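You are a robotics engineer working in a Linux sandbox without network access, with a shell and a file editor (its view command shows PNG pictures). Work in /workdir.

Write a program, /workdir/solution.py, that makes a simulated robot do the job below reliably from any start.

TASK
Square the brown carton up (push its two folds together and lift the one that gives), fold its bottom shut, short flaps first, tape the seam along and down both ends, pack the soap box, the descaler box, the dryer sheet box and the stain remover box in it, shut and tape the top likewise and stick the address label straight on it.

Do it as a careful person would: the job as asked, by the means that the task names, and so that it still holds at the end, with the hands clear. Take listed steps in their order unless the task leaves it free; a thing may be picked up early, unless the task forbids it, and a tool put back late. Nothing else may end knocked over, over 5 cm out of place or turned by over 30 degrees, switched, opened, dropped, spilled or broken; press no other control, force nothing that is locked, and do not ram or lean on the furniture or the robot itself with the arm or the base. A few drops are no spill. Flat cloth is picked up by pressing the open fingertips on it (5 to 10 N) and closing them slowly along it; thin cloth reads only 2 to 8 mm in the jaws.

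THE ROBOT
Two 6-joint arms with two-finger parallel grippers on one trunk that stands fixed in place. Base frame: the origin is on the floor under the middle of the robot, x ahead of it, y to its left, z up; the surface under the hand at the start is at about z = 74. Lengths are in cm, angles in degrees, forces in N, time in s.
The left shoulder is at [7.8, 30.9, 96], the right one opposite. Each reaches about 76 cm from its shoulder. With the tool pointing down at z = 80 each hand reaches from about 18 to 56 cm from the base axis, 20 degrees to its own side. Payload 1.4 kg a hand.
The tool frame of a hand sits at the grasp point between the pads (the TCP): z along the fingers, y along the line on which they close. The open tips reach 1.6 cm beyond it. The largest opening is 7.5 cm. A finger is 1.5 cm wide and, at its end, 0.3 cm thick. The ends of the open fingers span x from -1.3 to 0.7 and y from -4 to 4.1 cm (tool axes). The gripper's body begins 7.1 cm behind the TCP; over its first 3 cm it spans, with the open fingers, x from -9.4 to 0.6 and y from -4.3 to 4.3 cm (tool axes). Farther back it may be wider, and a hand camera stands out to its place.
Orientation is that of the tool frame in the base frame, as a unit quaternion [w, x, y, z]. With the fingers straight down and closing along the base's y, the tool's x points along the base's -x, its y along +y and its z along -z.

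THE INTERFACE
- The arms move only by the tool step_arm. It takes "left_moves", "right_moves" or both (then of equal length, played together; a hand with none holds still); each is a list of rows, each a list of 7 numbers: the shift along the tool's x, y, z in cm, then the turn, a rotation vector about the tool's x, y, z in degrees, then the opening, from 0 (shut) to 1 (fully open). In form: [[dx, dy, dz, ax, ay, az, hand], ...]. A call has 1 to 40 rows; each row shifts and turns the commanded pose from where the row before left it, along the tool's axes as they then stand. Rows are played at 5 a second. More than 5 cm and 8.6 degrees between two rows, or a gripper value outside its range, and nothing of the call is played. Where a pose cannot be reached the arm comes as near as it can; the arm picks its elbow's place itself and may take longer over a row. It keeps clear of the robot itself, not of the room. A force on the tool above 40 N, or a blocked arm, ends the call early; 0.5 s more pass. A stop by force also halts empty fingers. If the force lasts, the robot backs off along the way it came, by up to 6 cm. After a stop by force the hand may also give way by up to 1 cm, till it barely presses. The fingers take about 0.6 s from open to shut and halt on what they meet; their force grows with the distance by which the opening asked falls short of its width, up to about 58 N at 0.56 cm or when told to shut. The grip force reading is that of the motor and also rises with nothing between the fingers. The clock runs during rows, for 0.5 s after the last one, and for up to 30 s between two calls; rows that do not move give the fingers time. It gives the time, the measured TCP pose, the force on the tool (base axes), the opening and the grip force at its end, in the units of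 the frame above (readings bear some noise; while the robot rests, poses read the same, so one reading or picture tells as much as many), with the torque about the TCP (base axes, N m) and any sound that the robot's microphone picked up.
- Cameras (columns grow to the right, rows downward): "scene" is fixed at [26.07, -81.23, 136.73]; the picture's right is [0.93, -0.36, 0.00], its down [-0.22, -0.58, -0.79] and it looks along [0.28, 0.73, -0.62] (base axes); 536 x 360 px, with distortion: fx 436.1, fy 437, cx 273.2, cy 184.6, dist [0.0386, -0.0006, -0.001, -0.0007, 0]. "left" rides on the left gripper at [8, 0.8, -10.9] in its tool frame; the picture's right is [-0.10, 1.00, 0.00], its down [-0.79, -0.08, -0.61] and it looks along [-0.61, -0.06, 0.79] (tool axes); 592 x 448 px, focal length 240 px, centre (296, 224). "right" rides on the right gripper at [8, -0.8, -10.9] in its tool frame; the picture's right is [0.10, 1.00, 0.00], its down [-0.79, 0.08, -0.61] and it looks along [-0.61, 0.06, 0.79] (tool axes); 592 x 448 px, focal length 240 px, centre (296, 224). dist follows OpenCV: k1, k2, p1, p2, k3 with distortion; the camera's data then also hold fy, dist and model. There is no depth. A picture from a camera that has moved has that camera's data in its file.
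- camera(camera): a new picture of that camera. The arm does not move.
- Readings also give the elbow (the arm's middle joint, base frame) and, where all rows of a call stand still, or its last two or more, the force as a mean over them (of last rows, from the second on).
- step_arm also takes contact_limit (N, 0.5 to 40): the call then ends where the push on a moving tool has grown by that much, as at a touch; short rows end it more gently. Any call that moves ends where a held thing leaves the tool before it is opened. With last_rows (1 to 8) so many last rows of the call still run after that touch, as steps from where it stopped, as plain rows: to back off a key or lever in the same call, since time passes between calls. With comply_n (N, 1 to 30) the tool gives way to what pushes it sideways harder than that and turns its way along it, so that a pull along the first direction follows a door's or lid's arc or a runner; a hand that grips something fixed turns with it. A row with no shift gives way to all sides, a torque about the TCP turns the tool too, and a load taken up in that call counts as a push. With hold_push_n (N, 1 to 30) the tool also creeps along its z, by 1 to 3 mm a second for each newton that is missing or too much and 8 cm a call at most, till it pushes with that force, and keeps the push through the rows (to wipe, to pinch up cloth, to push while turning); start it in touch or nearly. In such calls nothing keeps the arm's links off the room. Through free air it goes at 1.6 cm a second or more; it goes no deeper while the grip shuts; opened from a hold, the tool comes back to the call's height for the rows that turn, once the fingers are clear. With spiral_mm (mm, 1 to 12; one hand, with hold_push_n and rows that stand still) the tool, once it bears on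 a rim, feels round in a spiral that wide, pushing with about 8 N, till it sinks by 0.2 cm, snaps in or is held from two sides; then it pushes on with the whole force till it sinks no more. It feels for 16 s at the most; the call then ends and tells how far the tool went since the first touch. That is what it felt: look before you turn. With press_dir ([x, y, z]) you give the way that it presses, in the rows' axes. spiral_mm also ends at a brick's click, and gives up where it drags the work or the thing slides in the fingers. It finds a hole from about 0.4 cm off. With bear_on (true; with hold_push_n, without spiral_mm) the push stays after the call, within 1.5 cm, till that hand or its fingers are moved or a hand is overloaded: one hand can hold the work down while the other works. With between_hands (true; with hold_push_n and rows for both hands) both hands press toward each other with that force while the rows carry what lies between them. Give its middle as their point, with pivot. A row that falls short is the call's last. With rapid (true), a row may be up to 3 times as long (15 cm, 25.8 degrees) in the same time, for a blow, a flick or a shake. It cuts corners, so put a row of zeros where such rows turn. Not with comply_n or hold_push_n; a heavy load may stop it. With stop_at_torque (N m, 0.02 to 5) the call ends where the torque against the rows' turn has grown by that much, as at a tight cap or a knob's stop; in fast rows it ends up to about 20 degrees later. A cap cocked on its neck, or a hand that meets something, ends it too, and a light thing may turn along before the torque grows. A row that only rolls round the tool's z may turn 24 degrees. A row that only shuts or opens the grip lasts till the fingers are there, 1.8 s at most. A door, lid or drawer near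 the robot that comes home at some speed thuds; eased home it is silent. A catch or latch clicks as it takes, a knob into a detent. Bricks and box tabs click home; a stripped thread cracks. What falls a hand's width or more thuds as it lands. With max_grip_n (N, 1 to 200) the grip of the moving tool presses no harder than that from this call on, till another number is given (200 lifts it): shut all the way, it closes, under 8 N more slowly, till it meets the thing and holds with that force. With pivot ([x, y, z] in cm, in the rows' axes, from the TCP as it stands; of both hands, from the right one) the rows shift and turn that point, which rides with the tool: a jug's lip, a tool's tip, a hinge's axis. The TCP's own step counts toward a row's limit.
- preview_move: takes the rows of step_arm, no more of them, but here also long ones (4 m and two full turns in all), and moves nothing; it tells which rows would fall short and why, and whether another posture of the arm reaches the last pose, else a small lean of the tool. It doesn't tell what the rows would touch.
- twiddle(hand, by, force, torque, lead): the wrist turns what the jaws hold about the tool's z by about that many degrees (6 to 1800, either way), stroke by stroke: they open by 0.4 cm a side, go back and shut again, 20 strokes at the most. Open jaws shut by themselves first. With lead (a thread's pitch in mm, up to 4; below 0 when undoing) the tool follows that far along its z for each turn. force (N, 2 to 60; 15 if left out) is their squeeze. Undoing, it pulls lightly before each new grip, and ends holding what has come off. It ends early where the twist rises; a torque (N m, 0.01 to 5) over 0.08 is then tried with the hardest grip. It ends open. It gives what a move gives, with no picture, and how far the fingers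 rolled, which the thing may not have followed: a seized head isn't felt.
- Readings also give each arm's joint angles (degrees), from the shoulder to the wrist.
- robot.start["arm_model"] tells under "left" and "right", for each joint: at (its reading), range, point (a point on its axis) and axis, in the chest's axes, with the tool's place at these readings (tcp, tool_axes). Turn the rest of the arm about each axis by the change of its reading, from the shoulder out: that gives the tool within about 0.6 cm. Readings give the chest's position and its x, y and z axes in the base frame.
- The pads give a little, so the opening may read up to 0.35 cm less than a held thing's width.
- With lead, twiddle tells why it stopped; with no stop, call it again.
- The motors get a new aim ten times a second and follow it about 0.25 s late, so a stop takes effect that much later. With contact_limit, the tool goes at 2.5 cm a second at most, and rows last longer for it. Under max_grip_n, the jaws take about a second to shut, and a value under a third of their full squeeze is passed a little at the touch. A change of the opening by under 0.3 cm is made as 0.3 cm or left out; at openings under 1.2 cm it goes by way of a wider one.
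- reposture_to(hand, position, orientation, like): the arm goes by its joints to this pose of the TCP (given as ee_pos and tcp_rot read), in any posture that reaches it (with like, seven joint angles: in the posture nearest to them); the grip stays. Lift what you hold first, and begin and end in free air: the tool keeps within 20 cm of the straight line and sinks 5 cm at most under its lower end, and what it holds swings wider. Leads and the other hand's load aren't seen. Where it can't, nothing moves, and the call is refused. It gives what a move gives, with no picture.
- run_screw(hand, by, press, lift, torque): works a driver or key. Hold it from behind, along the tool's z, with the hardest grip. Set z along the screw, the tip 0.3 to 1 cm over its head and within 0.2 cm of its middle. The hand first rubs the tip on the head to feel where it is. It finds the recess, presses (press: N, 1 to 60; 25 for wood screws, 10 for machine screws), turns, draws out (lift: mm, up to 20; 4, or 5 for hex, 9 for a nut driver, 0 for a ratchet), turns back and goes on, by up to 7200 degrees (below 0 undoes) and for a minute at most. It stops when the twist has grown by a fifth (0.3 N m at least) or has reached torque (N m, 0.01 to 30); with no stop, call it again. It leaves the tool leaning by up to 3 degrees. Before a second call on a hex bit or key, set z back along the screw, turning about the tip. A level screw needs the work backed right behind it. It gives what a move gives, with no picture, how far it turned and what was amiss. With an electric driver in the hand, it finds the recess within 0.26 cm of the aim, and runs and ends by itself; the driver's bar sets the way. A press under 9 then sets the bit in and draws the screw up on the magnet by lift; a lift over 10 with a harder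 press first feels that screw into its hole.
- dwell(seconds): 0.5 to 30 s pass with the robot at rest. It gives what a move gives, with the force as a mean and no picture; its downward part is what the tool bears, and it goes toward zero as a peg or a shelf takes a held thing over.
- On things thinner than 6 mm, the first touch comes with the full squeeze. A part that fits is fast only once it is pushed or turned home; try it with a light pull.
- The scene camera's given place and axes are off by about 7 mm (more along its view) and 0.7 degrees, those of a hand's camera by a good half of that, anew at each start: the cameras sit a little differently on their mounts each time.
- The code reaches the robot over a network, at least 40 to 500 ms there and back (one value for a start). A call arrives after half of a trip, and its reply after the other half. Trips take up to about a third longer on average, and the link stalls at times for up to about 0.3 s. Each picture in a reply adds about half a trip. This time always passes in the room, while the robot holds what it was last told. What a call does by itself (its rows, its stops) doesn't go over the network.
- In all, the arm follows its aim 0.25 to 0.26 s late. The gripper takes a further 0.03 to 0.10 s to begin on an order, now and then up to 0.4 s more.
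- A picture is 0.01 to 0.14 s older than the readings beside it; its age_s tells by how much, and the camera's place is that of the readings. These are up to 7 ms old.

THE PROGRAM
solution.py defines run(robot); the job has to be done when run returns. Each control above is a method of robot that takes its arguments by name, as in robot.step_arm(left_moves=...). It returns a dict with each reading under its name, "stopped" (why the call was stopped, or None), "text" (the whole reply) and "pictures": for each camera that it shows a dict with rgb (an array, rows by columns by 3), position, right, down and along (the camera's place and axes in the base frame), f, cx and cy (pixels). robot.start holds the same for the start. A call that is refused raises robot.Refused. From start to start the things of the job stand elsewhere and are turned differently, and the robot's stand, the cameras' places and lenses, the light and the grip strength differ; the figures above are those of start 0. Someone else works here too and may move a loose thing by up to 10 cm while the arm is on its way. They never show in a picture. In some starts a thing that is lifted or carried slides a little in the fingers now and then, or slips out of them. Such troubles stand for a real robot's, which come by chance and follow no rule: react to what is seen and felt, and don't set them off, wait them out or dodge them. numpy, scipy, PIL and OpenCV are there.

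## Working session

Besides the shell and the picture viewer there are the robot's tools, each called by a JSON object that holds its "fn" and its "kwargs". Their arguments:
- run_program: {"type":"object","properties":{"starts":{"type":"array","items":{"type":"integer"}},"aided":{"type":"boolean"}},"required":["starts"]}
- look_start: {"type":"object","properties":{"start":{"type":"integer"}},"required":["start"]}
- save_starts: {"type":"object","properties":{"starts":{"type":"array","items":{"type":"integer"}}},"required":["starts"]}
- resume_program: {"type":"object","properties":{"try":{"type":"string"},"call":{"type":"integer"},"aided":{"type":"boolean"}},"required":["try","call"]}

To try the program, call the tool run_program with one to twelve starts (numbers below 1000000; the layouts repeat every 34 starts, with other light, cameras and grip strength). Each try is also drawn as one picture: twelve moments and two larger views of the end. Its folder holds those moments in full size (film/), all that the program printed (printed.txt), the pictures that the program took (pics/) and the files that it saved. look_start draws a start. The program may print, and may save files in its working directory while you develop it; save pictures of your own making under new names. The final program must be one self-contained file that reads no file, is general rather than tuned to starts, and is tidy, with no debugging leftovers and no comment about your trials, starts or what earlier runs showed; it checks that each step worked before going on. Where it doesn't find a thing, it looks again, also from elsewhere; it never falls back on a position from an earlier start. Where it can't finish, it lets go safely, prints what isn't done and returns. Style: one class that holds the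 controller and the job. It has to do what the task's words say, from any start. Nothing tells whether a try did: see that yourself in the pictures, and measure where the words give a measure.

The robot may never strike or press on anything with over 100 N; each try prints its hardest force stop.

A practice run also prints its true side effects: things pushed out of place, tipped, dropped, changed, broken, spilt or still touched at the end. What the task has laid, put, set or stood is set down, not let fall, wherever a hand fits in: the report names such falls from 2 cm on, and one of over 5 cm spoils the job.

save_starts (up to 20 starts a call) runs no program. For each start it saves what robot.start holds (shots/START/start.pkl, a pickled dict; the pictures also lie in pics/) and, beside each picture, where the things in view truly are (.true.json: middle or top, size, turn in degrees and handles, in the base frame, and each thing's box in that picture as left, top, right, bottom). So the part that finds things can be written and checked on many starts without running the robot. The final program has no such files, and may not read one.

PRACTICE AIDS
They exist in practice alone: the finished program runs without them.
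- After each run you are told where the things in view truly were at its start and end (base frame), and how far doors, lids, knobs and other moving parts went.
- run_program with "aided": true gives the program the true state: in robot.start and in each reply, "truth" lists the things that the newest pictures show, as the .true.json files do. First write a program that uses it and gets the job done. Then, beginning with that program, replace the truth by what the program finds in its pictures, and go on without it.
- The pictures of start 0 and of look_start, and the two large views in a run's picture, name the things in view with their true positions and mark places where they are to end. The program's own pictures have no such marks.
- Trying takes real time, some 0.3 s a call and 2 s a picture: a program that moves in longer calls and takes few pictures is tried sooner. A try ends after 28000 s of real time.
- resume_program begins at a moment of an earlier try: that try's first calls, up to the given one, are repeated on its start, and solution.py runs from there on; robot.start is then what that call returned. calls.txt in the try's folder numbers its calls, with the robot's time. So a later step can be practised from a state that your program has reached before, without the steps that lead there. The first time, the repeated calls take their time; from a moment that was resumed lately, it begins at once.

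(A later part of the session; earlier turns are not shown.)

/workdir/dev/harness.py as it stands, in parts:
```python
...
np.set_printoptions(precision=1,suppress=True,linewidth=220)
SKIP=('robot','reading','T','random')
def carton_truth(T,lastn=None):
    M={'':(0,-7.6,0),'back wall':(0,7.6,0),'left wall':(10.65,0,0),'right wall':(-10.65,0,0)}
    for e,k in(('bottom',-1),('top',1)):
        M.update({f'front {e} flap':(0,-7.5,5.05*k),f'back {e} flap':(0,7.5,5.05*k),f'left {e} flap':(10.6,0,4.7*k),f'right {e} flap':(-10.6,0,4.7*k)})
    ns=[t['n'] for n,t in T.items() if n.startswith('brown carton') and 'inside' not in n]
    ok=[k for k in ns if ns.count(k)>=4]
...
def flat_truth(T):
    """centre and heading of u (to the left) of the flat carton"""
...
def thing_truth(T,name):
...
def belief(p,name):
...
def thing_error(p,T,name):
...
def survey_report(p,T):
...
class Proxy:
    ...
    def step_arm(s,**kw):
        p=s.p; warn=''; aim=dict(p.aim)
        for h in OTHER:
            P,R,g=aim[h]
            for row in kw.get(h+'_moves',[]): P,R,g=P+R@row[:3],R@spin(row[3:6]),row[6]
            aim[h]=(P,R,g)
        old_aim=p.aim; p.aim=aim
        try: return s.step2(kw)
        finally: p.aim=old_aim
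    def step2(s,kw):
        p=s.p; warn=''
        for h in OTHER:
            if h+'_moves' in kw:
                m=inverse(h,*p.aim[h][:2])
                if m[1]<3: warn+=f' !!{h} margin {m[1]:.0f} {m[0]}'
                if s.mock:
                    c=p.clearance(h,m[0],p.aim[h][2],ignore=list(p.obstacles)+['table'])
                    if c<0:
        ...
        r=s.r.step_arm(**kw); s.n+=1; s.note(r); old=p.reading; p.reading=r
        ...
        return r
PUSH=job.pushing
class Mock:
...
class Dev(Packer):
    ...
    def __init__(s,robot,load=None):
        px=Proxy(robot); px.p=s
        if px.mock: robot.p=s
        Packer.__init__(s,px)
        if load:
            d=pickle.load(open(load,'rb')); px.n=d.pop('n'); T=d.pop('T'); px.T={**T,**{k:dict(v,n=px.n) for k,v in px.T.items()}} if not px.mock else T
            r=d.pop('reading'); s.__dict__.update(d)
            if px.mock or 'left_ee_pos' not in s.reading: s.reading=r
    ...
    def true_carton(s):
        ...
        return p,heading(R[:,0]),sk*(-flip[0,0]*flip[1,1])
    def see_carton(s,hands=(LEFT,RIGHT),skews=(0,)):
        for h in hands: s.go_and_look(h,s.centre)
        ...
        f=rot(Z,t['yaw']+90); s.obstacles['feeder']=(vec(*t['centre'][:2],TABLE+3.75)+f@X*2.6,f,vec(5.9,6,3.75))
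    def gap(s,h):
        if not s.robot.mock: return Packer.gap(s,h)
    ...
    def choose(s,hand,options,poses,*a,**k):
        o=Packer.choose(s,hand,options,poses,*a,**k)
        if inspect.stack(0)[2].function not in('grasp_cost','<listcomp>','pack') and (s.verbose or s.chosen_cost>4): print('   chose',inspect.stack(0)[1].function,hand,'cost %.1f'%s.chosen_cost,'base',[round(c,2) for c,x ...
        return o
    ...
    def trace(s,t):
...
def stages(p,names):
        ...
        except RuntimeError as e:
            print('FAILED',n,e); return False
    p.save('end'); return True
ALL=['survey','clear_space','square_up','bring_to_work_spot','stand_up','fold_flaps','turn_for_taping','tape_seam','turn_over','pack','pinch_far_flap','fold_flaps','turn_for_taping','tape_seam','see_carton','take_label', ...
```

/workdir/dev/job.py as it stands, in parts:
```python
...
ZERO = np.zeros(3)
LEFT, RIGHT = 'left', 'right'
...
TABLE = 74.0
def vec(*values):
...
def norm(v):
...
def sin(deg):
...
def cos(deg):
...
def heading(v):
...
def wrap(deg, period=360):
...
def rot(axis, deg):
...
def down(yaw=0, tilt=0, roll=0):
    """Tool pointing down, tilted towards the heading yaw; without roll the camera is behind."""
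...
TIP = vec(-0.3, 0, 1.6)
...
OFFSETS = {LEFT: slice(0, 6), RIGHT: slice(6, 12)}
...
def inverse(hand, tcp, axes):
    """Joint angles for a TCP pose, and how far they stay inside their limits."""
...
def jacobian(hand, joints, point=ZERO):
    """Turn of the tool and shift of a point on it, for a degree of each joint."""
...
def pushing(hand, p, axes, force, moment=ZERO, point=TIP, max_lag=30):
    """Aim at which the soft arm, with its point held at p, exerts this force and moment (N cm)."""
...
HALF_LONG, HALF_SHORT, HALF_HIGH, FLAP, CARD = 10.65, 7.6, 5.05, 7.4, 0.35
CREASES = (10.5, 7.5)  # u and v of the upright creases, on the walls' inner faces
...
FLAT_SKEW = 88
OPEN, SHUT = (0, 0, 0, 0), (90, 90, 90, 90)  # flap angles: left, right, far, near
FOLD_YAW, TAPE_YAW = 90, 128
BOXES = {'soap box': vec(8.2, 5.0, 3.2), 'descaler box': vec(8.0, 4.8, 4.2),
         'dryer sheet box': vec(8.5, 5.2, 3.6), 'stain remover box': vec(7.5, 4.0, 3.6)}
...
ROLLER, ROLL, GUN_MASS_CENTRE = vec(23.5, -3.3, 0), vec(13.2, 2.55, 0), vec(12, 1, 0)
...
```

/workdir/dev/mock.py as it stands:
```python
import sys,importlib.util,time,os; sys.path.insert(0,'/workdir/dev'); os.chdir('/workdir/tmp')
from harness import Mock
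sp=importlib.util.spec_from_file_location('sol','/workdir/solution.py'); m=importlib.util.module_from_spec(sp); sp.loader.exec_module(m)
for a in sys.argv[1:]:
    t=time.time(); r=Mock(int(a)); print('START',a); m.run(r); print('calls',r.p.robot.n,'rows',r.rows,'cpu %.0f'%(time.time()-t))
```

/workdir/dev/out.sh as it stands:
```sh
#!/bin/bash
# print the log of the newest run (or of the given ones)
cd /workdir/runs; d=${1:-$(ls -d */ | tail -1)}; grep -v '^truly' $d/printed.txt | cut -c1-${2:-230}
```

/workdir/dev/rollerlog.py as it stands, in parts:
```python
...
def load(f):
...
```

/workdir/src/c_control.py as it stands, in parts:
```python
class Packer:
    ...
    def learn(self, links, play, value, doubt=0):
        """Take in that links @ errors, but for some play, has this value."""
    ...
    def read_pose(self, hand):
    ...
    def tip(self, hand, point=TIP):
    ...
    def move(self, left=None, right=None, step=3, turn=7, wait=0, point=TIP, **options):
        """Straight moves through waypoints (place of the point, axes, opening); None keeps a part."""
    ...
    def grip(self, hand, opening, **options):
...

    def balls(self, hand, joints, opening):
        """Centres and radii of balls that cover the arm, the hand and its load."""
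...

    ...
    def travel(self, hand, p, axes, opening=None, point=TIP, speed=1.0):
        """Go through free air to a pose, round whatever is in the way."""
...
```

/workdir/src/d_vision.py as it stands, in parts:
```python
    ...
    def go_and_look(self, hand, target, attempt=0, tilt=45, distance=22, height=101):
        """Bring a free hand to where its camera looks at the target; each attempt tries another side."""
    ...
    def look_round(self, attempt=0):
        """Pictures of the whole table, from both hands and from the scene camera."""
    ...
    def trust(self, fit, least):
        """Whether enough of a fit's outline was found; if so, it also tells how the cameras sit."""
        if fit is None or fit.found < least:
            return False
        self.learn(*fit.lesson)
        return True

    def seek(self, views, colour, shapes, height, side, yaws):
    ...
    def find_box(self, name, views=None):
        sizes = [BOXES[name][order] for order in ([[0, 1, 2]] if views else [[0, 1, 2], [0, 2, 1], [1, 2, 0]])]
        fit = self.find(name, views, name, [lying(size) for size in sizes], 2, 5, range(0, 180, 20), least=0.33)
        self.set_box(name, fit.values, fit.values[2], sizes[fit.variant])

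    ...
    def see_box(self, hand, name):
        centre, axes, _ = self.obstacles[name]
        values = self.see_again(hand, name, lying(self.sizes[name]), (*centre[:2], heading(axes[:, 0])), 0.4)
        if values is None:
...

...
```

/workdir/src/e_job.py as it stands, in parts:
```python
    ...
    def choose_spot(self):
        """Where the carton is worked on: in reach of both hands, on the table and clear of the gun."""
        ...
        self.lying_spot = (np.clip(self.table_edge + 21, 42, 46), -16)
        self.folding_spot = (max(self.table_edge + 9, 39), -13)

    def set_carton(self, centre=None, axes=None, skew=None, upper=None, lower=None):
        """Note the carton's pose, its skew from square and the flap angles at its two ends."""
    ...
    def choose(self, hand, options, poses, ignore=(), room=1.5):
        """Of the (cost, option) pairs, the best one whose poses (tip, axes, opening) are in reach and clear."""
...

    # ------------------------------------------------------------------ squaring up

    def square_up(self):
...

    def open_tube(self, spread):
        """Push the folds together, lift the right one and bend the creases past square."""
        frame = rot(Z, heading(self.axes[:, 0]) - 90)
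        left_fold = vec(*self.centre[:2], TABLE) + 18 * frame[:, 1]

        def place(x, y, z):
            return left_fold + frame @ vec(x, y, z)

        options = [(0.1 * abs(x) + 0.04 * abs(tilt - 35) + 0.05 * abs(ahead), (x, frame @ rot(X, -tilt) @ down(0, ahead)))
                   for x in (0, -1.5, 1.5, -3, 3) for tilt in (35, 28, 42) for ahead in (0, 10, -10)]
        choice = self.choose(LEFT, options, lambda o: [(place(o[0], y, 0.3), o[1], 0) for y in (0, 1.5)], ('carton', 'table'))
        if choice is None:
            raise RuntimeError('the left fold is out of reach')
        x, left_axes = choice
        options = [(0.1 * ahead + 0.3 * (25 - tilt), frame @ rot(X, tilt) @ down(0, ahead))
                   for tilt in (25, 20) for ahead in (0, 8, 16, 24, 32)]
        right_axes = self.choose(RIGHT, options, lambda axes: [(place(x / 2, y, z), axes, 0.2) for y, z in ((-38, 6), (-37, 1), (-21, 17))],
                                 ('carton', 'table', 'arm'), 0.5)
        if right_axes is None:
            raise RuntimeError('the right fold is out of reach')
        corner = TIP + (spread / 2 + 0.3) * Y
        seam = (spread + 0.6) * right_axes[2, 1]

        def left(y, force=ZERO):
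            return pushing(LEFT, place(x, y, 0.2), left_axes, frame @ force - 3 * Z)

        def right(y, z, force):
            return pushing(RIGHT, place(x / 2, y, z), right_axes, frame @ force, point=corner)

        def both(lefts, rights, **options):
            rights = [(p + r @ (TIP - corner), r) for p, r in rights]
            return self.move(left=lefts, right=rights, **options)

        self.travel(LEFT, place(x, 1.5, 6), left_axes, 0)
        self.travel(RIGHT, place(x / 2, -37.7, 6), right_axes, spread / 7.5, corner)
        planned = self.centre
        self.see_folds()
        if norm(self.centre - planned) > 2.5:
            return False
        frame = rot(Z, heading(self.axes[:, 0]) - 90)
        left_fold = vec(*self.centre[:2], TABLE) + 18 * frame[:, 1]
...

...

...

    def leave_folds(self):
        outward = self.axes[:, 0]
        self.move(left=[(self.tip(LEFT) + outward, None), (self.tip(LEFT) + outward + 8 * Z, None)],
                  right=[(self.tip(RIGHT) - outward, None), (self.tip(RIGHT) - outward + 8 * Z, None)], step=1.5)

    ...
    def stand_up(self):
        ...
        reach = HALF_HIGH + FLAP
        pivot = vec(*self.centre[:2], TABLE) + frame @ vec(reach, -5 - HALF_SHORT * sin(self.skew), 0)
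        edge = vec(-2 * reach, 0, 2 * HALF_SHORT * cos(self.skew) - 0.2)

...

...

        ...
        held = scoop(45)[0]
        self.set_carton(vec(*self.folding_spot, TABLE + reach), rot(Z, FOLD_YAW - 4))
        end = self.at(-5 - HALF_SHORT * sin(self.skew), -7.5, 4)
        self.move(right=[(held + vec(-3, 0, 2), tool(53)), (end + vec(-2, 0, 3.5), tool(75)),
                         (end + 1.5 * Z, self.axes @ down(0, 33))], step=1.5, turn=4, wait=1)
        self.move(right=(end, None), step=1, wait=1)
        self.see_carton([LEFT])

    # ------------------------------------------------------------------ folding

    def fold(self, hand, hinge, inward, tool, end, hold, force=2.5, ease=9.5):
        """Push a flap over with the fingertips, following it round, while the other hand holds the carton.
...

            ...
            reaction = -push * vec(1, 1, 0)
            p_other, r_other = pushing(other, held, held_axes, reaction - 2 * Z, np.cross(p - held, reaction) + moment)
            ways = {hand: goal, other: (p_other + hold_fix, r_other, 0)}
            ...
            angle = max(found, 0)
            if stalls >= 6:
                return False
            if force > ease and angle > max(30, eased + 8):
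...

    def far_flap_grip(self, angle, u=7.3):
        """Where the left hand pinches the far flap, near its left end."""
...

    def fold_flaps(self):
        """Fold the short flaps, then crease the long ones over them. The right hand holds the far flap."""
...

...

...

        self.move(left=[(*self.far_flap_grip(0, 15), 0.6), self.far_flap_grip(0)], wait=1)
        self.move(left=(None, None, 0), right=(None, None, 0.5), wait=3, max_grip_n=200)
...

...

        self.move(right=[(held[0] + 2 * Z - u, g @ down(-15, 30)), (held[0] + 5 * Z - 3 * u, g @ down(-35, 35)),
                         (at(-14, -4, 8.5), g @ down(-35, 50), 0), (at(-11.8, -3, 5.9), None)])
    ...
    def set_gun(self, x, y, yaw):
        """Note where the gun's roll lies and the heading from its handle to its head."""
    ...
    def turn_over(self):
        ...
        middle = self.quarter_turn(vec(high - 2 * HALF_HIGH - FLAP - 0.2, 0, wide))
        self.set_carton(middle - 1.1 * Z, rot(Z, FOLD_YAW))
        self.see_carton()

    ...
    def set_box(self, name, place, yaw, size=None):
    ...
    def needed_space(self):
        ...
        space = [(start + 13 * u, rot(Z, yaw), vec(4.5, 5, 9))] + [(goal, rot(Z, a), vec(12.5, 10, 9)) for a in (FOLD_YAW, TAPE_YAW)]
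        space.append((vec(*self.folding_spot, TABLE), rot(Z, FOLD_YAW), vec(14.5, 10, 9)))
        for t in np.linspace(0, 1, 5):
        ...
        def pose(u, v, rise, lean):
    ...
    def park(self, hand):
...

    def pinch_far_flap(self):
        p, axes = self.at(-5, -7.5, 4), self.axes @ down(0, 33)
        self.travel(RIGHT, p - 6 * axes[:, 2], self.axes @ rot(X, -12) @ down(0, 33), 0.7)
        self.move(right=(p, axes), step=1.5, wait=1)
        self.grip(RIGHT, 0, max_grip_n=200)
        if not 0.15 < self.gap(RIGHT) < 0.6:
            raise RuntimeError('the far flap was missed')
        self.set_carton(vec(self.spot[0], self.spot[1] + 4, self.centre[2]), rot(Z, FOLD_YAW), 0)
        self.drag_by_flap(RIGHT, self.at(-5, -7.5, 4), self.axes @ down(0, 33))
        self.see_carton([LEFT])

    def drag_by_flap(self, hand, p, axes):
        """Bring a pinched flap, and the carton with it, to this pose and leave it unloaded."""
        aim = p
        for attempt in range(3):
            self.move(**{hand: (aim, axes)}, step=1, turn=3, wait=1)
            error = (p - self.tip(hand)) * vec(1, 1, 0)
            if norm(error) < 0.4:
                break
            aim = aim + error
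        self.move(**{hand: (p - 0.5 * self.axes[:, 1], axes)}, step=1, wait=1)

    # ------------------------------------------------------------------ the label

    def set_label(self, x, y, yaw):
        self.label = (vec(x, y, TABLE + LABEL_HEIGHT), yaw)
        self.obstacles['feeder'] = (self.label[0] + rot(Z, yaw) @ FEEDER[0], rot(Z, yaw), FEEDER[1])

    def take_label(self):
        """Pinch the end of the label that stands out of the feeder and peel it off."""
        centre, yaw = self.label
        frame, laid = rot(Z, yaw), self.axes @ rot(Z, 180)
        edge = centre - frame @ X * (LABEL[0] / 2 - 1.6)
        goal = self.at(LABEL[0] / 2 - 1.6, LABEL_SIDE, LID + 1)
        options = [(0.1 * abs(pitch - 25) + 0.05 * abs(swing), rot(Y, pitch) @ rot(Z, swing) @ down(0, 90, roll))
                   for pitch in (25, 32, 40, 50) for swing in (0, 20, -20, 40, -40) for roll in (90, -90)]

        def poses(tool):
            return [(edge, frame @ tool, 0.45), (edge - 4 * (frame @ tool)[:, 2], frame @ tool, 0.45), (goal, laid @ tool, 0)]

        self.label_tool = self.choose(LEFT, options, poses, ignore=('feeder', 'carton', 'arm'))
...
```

View /workdir/tmp/m.png

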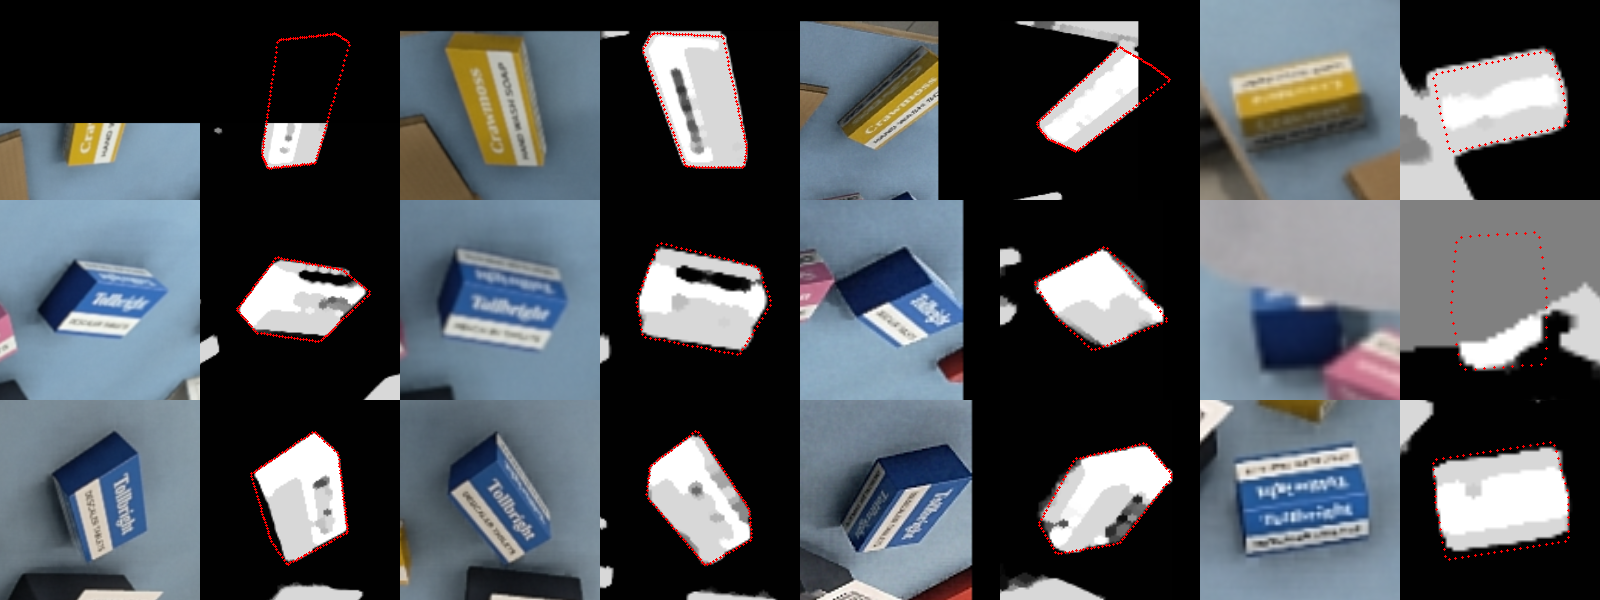

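```bash
cd /workdir; python - <<'E'
f='/workdir/src/d_vision.py'; s=open(f).read()
s=s.replace('''        """Whether enough of a fit's outline was found; if so, it also tells how the cameras sit."""
        if fit is None or fit.found < least:
            return False
        self.learn(*fit.lesson)
        return True
''','''        """Whether enough of a fit's outline was found. A good fit also tells how the cameras sit."""
        if fit and fit.found > 0.7:
            self.learn(*fit.lesson)
        return bool(fit) and fit.found > least
''').replace("least=0.33","least=0.45").replace("heading(axes[:, 0])), 0.4)","heading(axes[:, 0])), 0.5)")
open(f,'w').write(s)

f='/workdir/src/c_control.py'; s=open(f).read()
s=s.replace('''    def balls(self''','''    def feel_table(self, hand):
        """Learn the hand's height from a fingertip that is pressed on the table."""
        tcp, axes = self.read_pose(hand)
        corner = min((vec(x, side * (self.gap(hand) / 2 + 0.3), TIP[2]) for x in (-1, 0.6) for side in (-1, 1)), key=lambda c: axes[2] @ c)
        links = np.zeros((1, 30))
        links[0, OFFSETS[hand]] = jacobian(hand, inverse(hand, tcp, axes)[0], corner)[5]
        height = self.tip(hand, corner)[2]
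        self.trace(f'table {hand} {height - TABLE:.2f} lag {height - self.aim(hand, corner)[0][2]:.2f}')
        if height - self.aim(hand, corner)[0][2] > 0.6 and abs(height - TABLE) < 1.2:
            self.learn(links, vec(0.12), vec(TABLE - tcp[2] - axes[2] @ corner))

    def balls(self''')
open(f,'w').write(s)

f='/workdir/src/e_job.py'; s=open(f).read()
a=s.index("    def open_tube("); b=s.index("    def leave_folds")
s=s[:a]+'''    def open_tube(self, spread):
        """Push the folds together, lift the right one and bend the creases past square."""
        frame, left_fold = self.fold_frame()

        def place(x, y, z):
            return left_fold + frame @ vec(x, y, z)

        options = [(0.1 * abs(x) + 0.04 * abs(tilt - 35) + 0.05 * abs(ahead), (x, rot(X, -tilt) @ down(0, ahead)))
                   for x in (0, -1.5, 1.5, -3, 3) for tilt in (35, 28, 42) for ahead in (0, 10, -10)]
        self.park(RIGHT, frame @ X * 0 + place(-8, -40, 24))
        x, left_tool = self.need(LEFT, options, lambda o: [(place(o[0], y, 0.3), frame @ o[1], 0) for y in (0, 1.5)], ('carton', 'table', 'arm'))
        options = [(0.1 * ahead + 0.3 * (25 - tilt), rot(X, tilt) @ down(0, ahead)) for tilt in (25, 20, 15) for ahead in (0, 8, 16, 24, 32)]
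        right_tool = self.need(RIGHT, options, lambda tool: [(place(x / 2, y, z), frame @ tool, 0.2) for y, z in ((-38, 6), (-37, 1), (-24, 16))],
                               ('carton', 'table', 'arm'), 0.5)
        corner = TIP + (spread / 2 + 0.3) * Y
        seam = (spread + 0.6) * right_tool[2, 1]

        def left(y, force):
            return pushing(LEFT, place(x, y, 0.2), frame @ left_tool, frame @ force)

        def right(y, z, force):
            p, axes = pushing(RIGHT, place(x / 2, y, z), frame @ right_tool, frame @ force, point=corner)
            return p + axes @ (TIP - corner), axes

        self.travel(RIGHT, place(x / 2, -37.7, 6), frame @ right_tool, spread / 7.5, corner)
        self.travel(LEFT, place(x, 1.5, 6), frame @ left_tool, 0)
        planned = left_fold
        if not self.see_folds():
            return False
        frame, left_fold = self.fold_frame()
        if norm(left_fold - planned) > 3:
            return False
        self.move([left(1.5, Z), left(1.5, -6 * Z)], [right(-37.7, seam + 1, ZERO), right(-37.7, seam, -6 * Z)], step=1, wait=1)
        self.feel_table(LEFT)
        self.feel_table(RIGHT)
        self.move(left(0, -2 * Y - 5 * Z), right(-35.8, seam, 4 * Y - 4 * Z), step=0.5, wait=2)
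        start, contact = frame.T @ (self.tip(LEFT) - left_fold), frame.T @ (self.tip(RIGHT, corner) - left_fold)
        span = norm(contact - start)

        def arc(angle, force, radius=15):
            p = contact + vec(0, 15 - radius * cos(angle), radius * sin(angle) - 15 * sin(2))
            return p[1], p[2], force * (start - p) * vec(0, 1, 1) / norm(start - p)

        # Each stage: the angles with their forces, and how much nearer the tips may then be.
        for steps, least, most in (([(2, 12)], -1, 1.5), ([(2, 27)], -1, 2), ([(6, 27), (12, 27)], -1, 2.5), ([(20, 22), (32, 15)], 0.6, 4)):
            self.move([left(start[1], (2 - force) * Y - 4 * Z) for _, force in steps], [right(*arc(*s)) for s in steps], step=1, wait=2)
            if not least < span - norm(self.tip(RIGHT, corner) - self.tip(LEFT)) < most:
                self.leave_folds()
                return False
        steps = [(45, 8), (60, 4), (75, 2), (90, 1), (105, 1), (118, 1)]
        self.move([left(start[1], -force * Y - 3 * Z) for _, force in steps], [right(*arc(a, f, 14.5)) for a, f in steps], step=1.2, wait=1)
        aside = self.need(LEFT, [(0.1 * back, place(x - back, 14, 12)) for back in (0, 4, 8, 12, 16)],
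                          lambda p: [(p, frame @ left_tool, 0)], ('carton', 'arm'))
        self.move(left=[(place(x, 5, 6), frame @ left_tool), (aside, None)])
        self.move(right=[right(*arc(a, 0, 14)[:2], -3 * Z) for a in (126, 134, 140)], step=1, wait=10)
        self.move(right=[right(*arc(a, 0, 14.8)) for a in range(130, 49, -10)], step=1.5)
        self.set_carton(place(0, -12, HALF_SHORT), skew=12)
        self.move(right=(self.tip(RIGHT) + frame @ vec(0, -4, 2), None))
        self.see_carton(skews=(0, -12, 12, 24))
        return True

    def fold_frame(self):
        """Axes of the flat carton, y towards its left fold, and the middle of that fold."""
        frame = rot(Z, heading(self.axes[:, 0]) - 90)
        return frame, vec(*self.centre[:2], TABLE) + sum(CREASES) * frame[:, 1]

'''.replace("        self.park(RIGHT, frame @ X * 0 + place(-8, -40, 24))\n","")+s[b:]
s=s.replace('''    # ------------------------------------------------------------------ squaring up
''','''    def need(self, hand, *choice, **how):
        option = self.choose(hand, *choice, **how)
        if option is None:
            raise RuntimeError(f'the place is out of the {hand} hand\\'s reach')
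        return option

    # ------------------------------------------------------------------ squaring up
''')
s=s.replace('''        self.move(left=[(self.tip(LEFT) + outward, None), (self.tip(LEFT) + outward + 8 * Z, None)],
                  right=[(self.tip(RIGHT) - outward, None), (self.tip(RIGHT) - outward + 8 * Z, None)], step=1.5)''','''        self.move(*[[(self.tip(hand) + side * outward + rise * Z, self.pose(hand)[1]) for rise in (0, 8)]
                    for hand, side in ((LEFT, 1), (RIGHT, -1))], step=1.5)''')
s=s.replace("frame @ vec(reach, -5 - HALF_SHORT * sin(self.skew), 0)","frame @ vec(reach, -1, 0)")
s=s.replace("rot(Z, FOLD_YAW - 4))\n        end = self.at(-5 - HALF_SHORT * sin(self.skew), -7.5, 4)","rot(Z, FOLD_YAW))\n        end = self.at(CREASES[1] * sin(self.skew) - 1, -7.5, 4)")
s=s.replace('''        self.move(right=(end, None), step=1, wait=1)
        self.see_carton([LEFT])
''','''        self.move(right=(end, None), step=1, wait=1)
        self.leave_far_flap()
        self.see_carton()
''')
s=s.replace("reaction - 2 * Z, np.cross","reaction - 2 * Z * (angle > 30), np.cross")
s=s.replace("            if stalls >= 6:\n","            if stalls >= 6 or found_radius < 3.6:\n")
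a=s.index("    def fold_flaps(self):"); b=s.index("        self.move(left=[(*self.far_flap_grip(0, 15), 0.6)")
s=s[:a]+'''    def pinch_far_flap(self):
        """Take the far flap with the right hand and bring the carton to where its flaps are folded."""
        for attempt in range(3):
            p, axes = self.at(-5, -7.5, 4), self.axes @ down(0, 33)
            self.travel(RIGHT, p - 6 * axes[:, 2], self.axes @ rot(X, -12 * (self.lower == SHUT)) @ down(0, 33), 0.7)
            self.move(right=(p, axes), step=1.5, wait=1)
            self.grip(RIGHT, 0, max_grip_n=200)
            if 0.15 < self.gap(RIGHT) < 0.6:
                break
            self.leave_far_flap()
            self.see_carton()
        else:
            raise RuntimeError('the far flap was missed')
        x, y, yaw = self.folding_spot
        self.set_carton(vec(x, y, self.centre[2]) + rot(Z, yaw) @ X * CREASES[1] * sin(self.skew), rot(Z, yaw))
        # The open tube hangs just clear of the table, so that it is free to square itself.
        p = self.at(-5, -7.5, 4 + 0.3 * (self.lower != SHUT))
        axes, aim = self.axes @ rot(X, 2) @ down(0, 33), p
        for attempt in range(3):
            self.move(right=(aim, axes), step=1, turn=3, wait=1)
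            error = (p - self.tip(RIGHT)) * vec(1, 1, 0)
            if norm(error) < 0.4:
                break
            aim = aim + error
        self.move(right=(p - 0.3 * self.axes[:, 1], axes), step=1, wait=1)
        self.see_carton([LEFT])

    def leave_far_flap(self):
        self.grip(RIGHT, 0.6)
        self.move(right=(self.tip(RIGHT) - 6 * self.pose(RIGHT)[1][:, 2], None))

    def lean_tube(self):
        """Set the creases so that the open tube leans against the push that will fold its left flap."""
        for extra in (14, 24, 34):
            if 12 < self.skew < 32:
                return
            start, corner = self.skew, self.at(HALF_LONG, -7.5, 5)
            reach = np.clip(start + extra * np.sign(20 - start) + (20 - start) / 0.55, -30, 65)

            def astride(skew, rise=0):
                turned = self.axes @ rot(Z, -skew)
                return corner + 10.5 * turned[:, 1] + rise * Z, turned @ down(-90, 20)

            self.travel(LEFT, *astride(start, 5), 0.6)
            self.move(left=[astride(start), (None, None, 0.12)], step=1.5, wait=2)
            self.move(left=[astride(skew) for skew in np.linspace(start, reach, 5)], step=1, turn=5, wait=4)
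            self.move(left=[astride(skew) for skew in np.linspace(reach, 20, 3)] + [(None, None, 0.7)], step=1.5, wait=2)
            self.move(left=astride(20, 5))
            self.set_carton(self.centre + self.axes @ vec(sin(18) - sin(start), cos(18) - cos(start), 0) * CREASES[1], skew=18)
            self.see_carton([LEFT], (0, -10, 10))

    def fold_left_flap(self):
        """Push the left flap over close to the far wall, which the right hand holds."""
        lever, skew = max(1.9, 0.11 * self.skew), self.skew
        held, g = (*self.aim(RIGHT)[:2], ZERO), self.axes

        def tool(a):
            return g @ down(200, np.interp(a, (25, 70), (52, 33))), np.interp(a, (58, 90), (7.5 - lever, 3.2))

        self.travel(LEFT, self.at(17, lever - 6, 7), tool(0)[0], 0)
        self.move(left=pushing(LEFT, self.at(11.3, lever - 7.5, 5.9), tool(0)[0], -g[:, 0]), step=1.2, wait=1)
        self.set_carton(self.centre + g @ vec(-sin(skew), 1 - cos(skew), 0) * CREASES[1], skew=0)
        if self.fold(LEFT, self.at(HALF_LONG, 0, 0), -g[:, 0], tool, 125, lambda a: held):
            self.move(left=[(self.at(7, 1, 3), tool(0)[0]), (self.at(15, 0, 7), None)], right=held[:2])
            self.set_carton(upper=(69, 0, 0, 0))
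            return True
        self.move(left=[(self.tip(LEFT) + 3 * g[:, 0] + Z, tool(0)[0]), (self.at(17, -3, 7), None)], right=held[:2])
        self.leave_far_flap()
        self.see_carton(skews=(0, -12, 12, 24))
        return False

    def fold_flaps(self):
        """Fold the short flaps, then crease the long ones over them."""
        for attempt in range(3):
            self.pinch_far_flap()
            if self.lower != SHUT:
                self.lean_tube()
            held = self.tip(RIGHT)
            if self.fold_left_flap():
                break
        else:
            raise RuntimeError('the left flap stuck')
        g, at = self.axes, self.at
        u, v = g[:, 0], g[:, 1]
'''+s[b:]
s=s.replace("(held[0] + 2 * Z - u,","(held + 2 * Z - u,").replace("(held[0] + 5 * Z - 3 * u,","(held + 5 * Z - 3 * u,")
a=s.index("    def pinch_far_flap(self):\n        p, axes"); b=s.index("    # ------------------------------------------------------------------ the label")
s=s[:a]+s[b:]
s=s.replace("self.folding_spot = (max(self.table_edge + 9, 39), -13)","self.folding_spot = (max(self.table_edge + 9.5, 39), -13, FOLD_YAW)")
s=s.replace("vec(*self.folding_spot, TABLE + reach)","vec(*self.folding_spot[:2], TABLE + reach)").replace("vec(*self.folding_spot, TABLE)","vec(*self.folding_spot[:2], TABLE)")
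open(f,'w').write(s)

f='/workdir/dev/harness.py'; s=open(f).read()
s=s.replace("aim=dict(p.aim)","aim=dict(p.command)").replace("old_aim=p.aim; p.aim=aim","old_aim=p.command; p.command=aim").replace("finally: p.aim=old_aim","finally: p.command=old_aim")
s=s.replace("p.aim[h]","p.command[h]").replace("norm(p.pose(h)[0]-p.command[h][0])","norm(p.read_pose(h)[0]-p.command[h][0])").replace("dict(p.aim)","dict(p.command)")
s=s.replace("            with open('log.pkl','ab') as f: pickle.dump((s.n,dict(p.command),{k:v for k,v in r.items() if k!='pictures'}),f)","            with open('log.pkl','ab') as f: pickle.dump((s.n,dict(p.command),p.errors.mean,{k:v for k,v in r.items() if k!='pictures'}),f)")
s=s.replace("SKIP=('robot','reading','T','random')","""SKIP=('robot','reading','T','random')
import builtins
LOG=[None]
def print(*a):
    if LOG[0]: builtins.print(*a,file=LOG[0],flush=True)
    else: builtins.print(*a)""")
s=s.replace("        if px.mock: robot.p=s\n","        if px.mock: robot.p=s\n        else:\n            LOG[0]=open('log.txt','w')\n            if not load: pickle.dump({k:v for k,v in robot.start.items()},open('start.pkl','wb'))\n")
a=s.index("    def see_carton(s,"); b=s.index("    def gap(s,h):")
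s=s[:a]+'''    def trust(s,fit,least):
        s.q=fit.found if fit else 0; return Packer.trust(s,fit,least)
    def fit_carton(s,*a,**k):
        f=Packer.fit_carton(s,*a,**k); s.q=f.found; s.flaps_seen=f.values[4:]
        if f.found<0.6: print('   low carton fit q%.2f'%f.found,f.values)
        return f
    def report_carton(s,before):
        p,yaw,sk=s.true_carton(); print('   saw carton: moved',s.centre-before,'err',s.centre-p,'yaw %.1f skew %.1f'%(wrap(heading(s.axes[:,0])-yaw),s.skew-sk),'flaps',s.flaps_seen,'q%.2f'%s.q)
    def see_carton(s,hands=(LEFT,RIGHT),skews=(0,)):
        if s.robot.mock:
            for h in hands: s.go_and_look(h,s.centre)
            return
        b=s.centre; Packer.see_carton(s,hands,skews); s.report_carton(b)
    def see_seam(s):
        if not s.robot.mock: b=s.centre; Packer.see_seam(s); s.report_carton(b)
    def see_folds(s):
        if s.robot.mock: return True
        r=Packer.see_folds(s); print('   saw folds',r,thing_error(s,s.robot.T,'carton'),'q%.2f'%s.q,'offsets',s.errors.mean[:12]); return r
    def checked(s,name,f,*a):
        if s.robot.mock: return
        b=belief(s,name); f(s,*a); print('   saw',name,'moved',belief(s,name)-b,'err',thing_error(s,s.robot.T,name),'q%.2f'%s.q)
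    def see_label(s): s.checked('label',Packer.see_label)
    def see_gun(s): s.checked('gun',Packer.see_gun)
    def see_box(s,hand,name): s.checked(name,Packer.see_box,hand,name)
    def look(s,*c):
        return [] if s.robot.mock else Packer.look(s,*c)
    def feel_table(s,h):
        if not s.robot.mock: Packer.feel_table(s,h)
    def survey(s):
        T=s.robot.T
        if not s.robot.mock:
            Packer.survey(s); print('  ',survey_report(s,s.robot.T)); print('   spot',vec(*s.spot),'gun',s.gun,'flat',s.centre,'%.0f'%heading(s.axes[:,0]),'offsets',s.errors.mean[:12]); return
        s.look_round(); c,yaw=flat_truth(T); s.set_carton(c,rot(Z,yaw)@rot(X,-90),FLAT_SKEW,OPEN,OPEN)
        w=pickle.load(open('/workdir/dev/world.pkl','rb'))[s.robot.r.layout]; s.table_edge=5*round(w['edge']/5); g=w['gun']
        if s.robot.r.layout in (23,33): s.table_edge=20
        hy=T['pump housing']['centre'][1] if 'pump housing' in T else {2:56,3:56,16:56,23:36,24:56,25:41,29:46,30:41}[s.robot.r.layout]
        if g[1]>0 or g[2]>35: g=vec(s.table_edge+16,hy-101,10)
        s.set_gun(*(vec(g[0],g[1],0)+rot(Z,g[2])@ROLL)[:2],g[2])
        s.obstacles['back']=(vec(s.table_edge+64,0,TABLE),np.eye(3),vec(20,100,27)); s.obstacles['left']=(vec(s.table_edge+30,min(50,hy-6)+20,TABLE),np.eye(3),vec(30,20,7))
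        s.gun_home=s.gun; s.choose_spot(); print('   edge',s.table_edge,'spot',vec(*s.spot),'gun',s.gun,'flat',s.centre,'%.0f'%heading(s.axes[:,0]))
        for n in BOXES: s.set_box(n,T[n]['centre'],T[n]['yaw'])
        s.set_label(*thing_truth(T,'label'))
'''+s[b:]
s=s.replace("            print('FAILED',n,e); return False\n","            print('FAILED',n,e); p.robot.mock or builtins.print('FAILED',n,e); return False\n")
s=s.replace("'turn_over','pack','pinch_far_flap','fold_flaps'","'turn_over','pack','fold_flaps'")
s=s.replace("if inspect.stack(0)[2].function not in('grasp_cost','<listcomp>','pack')","if inspect.stack(0)[2].function not in('grasp_cost','<listcomp>','pack')").replace("print('   chose',inspect.stack(0)[1].function,","print('   chose',inspect.stack(0)[1].function,inspect.stack(0)[2].function,")
s=s.replace("PUSH=job.pushing","PUSH=job.pushing")
open(f,'w').write(s)
E
sed -i 's#grep -v .^truly. $d/printed.txt#cat $d/log.txt#' dev/out.sh
python dev/build.py; export OMP_NUM_THREADS=1 OPENBLAS_NUM_THREADS=1; python dev/mock.py 3 22 | cut -c1-200
```

```text
START 3
   edge 25 spot [ 41.  -19.7] gun [ 51.9 -39.2  12.6] flat [42.4 -9.  74.5] 90
#37 leave_far_flap:1027/stand_up:937 R[ 46.3 -17.3 100.2] e0.0 F1 g0.30 !!right margin 3 [  8.8  31.3  57.5  85.5 -32.6 -79.5]
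FAILED fold_flaps the right arm has no clear way to [ 46. -23. 100.]
calls 39 rows 370 cpu 3
START 22
   edge 35 spot [ 45. -21.] gun [ 64.1 -56.9   3.8] flat [ 50.2 -22.1  74.5] 93
   moved drye l [42.9  5.3] -> [44.  7.] 114 c0.1
#43 stand_up:934 R[ 51.8 -14.   96.7] e0.0 F0 g0.30 !!right margin 0 [ 11.7  49.3  35.2  87.9 -32.2 -76.1]
#46 leave_far_flap:1027/stand_up:937 R[ 51.8 -17.3 100.2] e0.0 F0 g0.30 !!right margin -21 [  7.8  56.3  13.8 104.9 -32.7 -80.8]
FAILED fold_flaps the right arm has no clear way to [ 52. -23. 100.]
calls 48 rows 427 cpu 5
```

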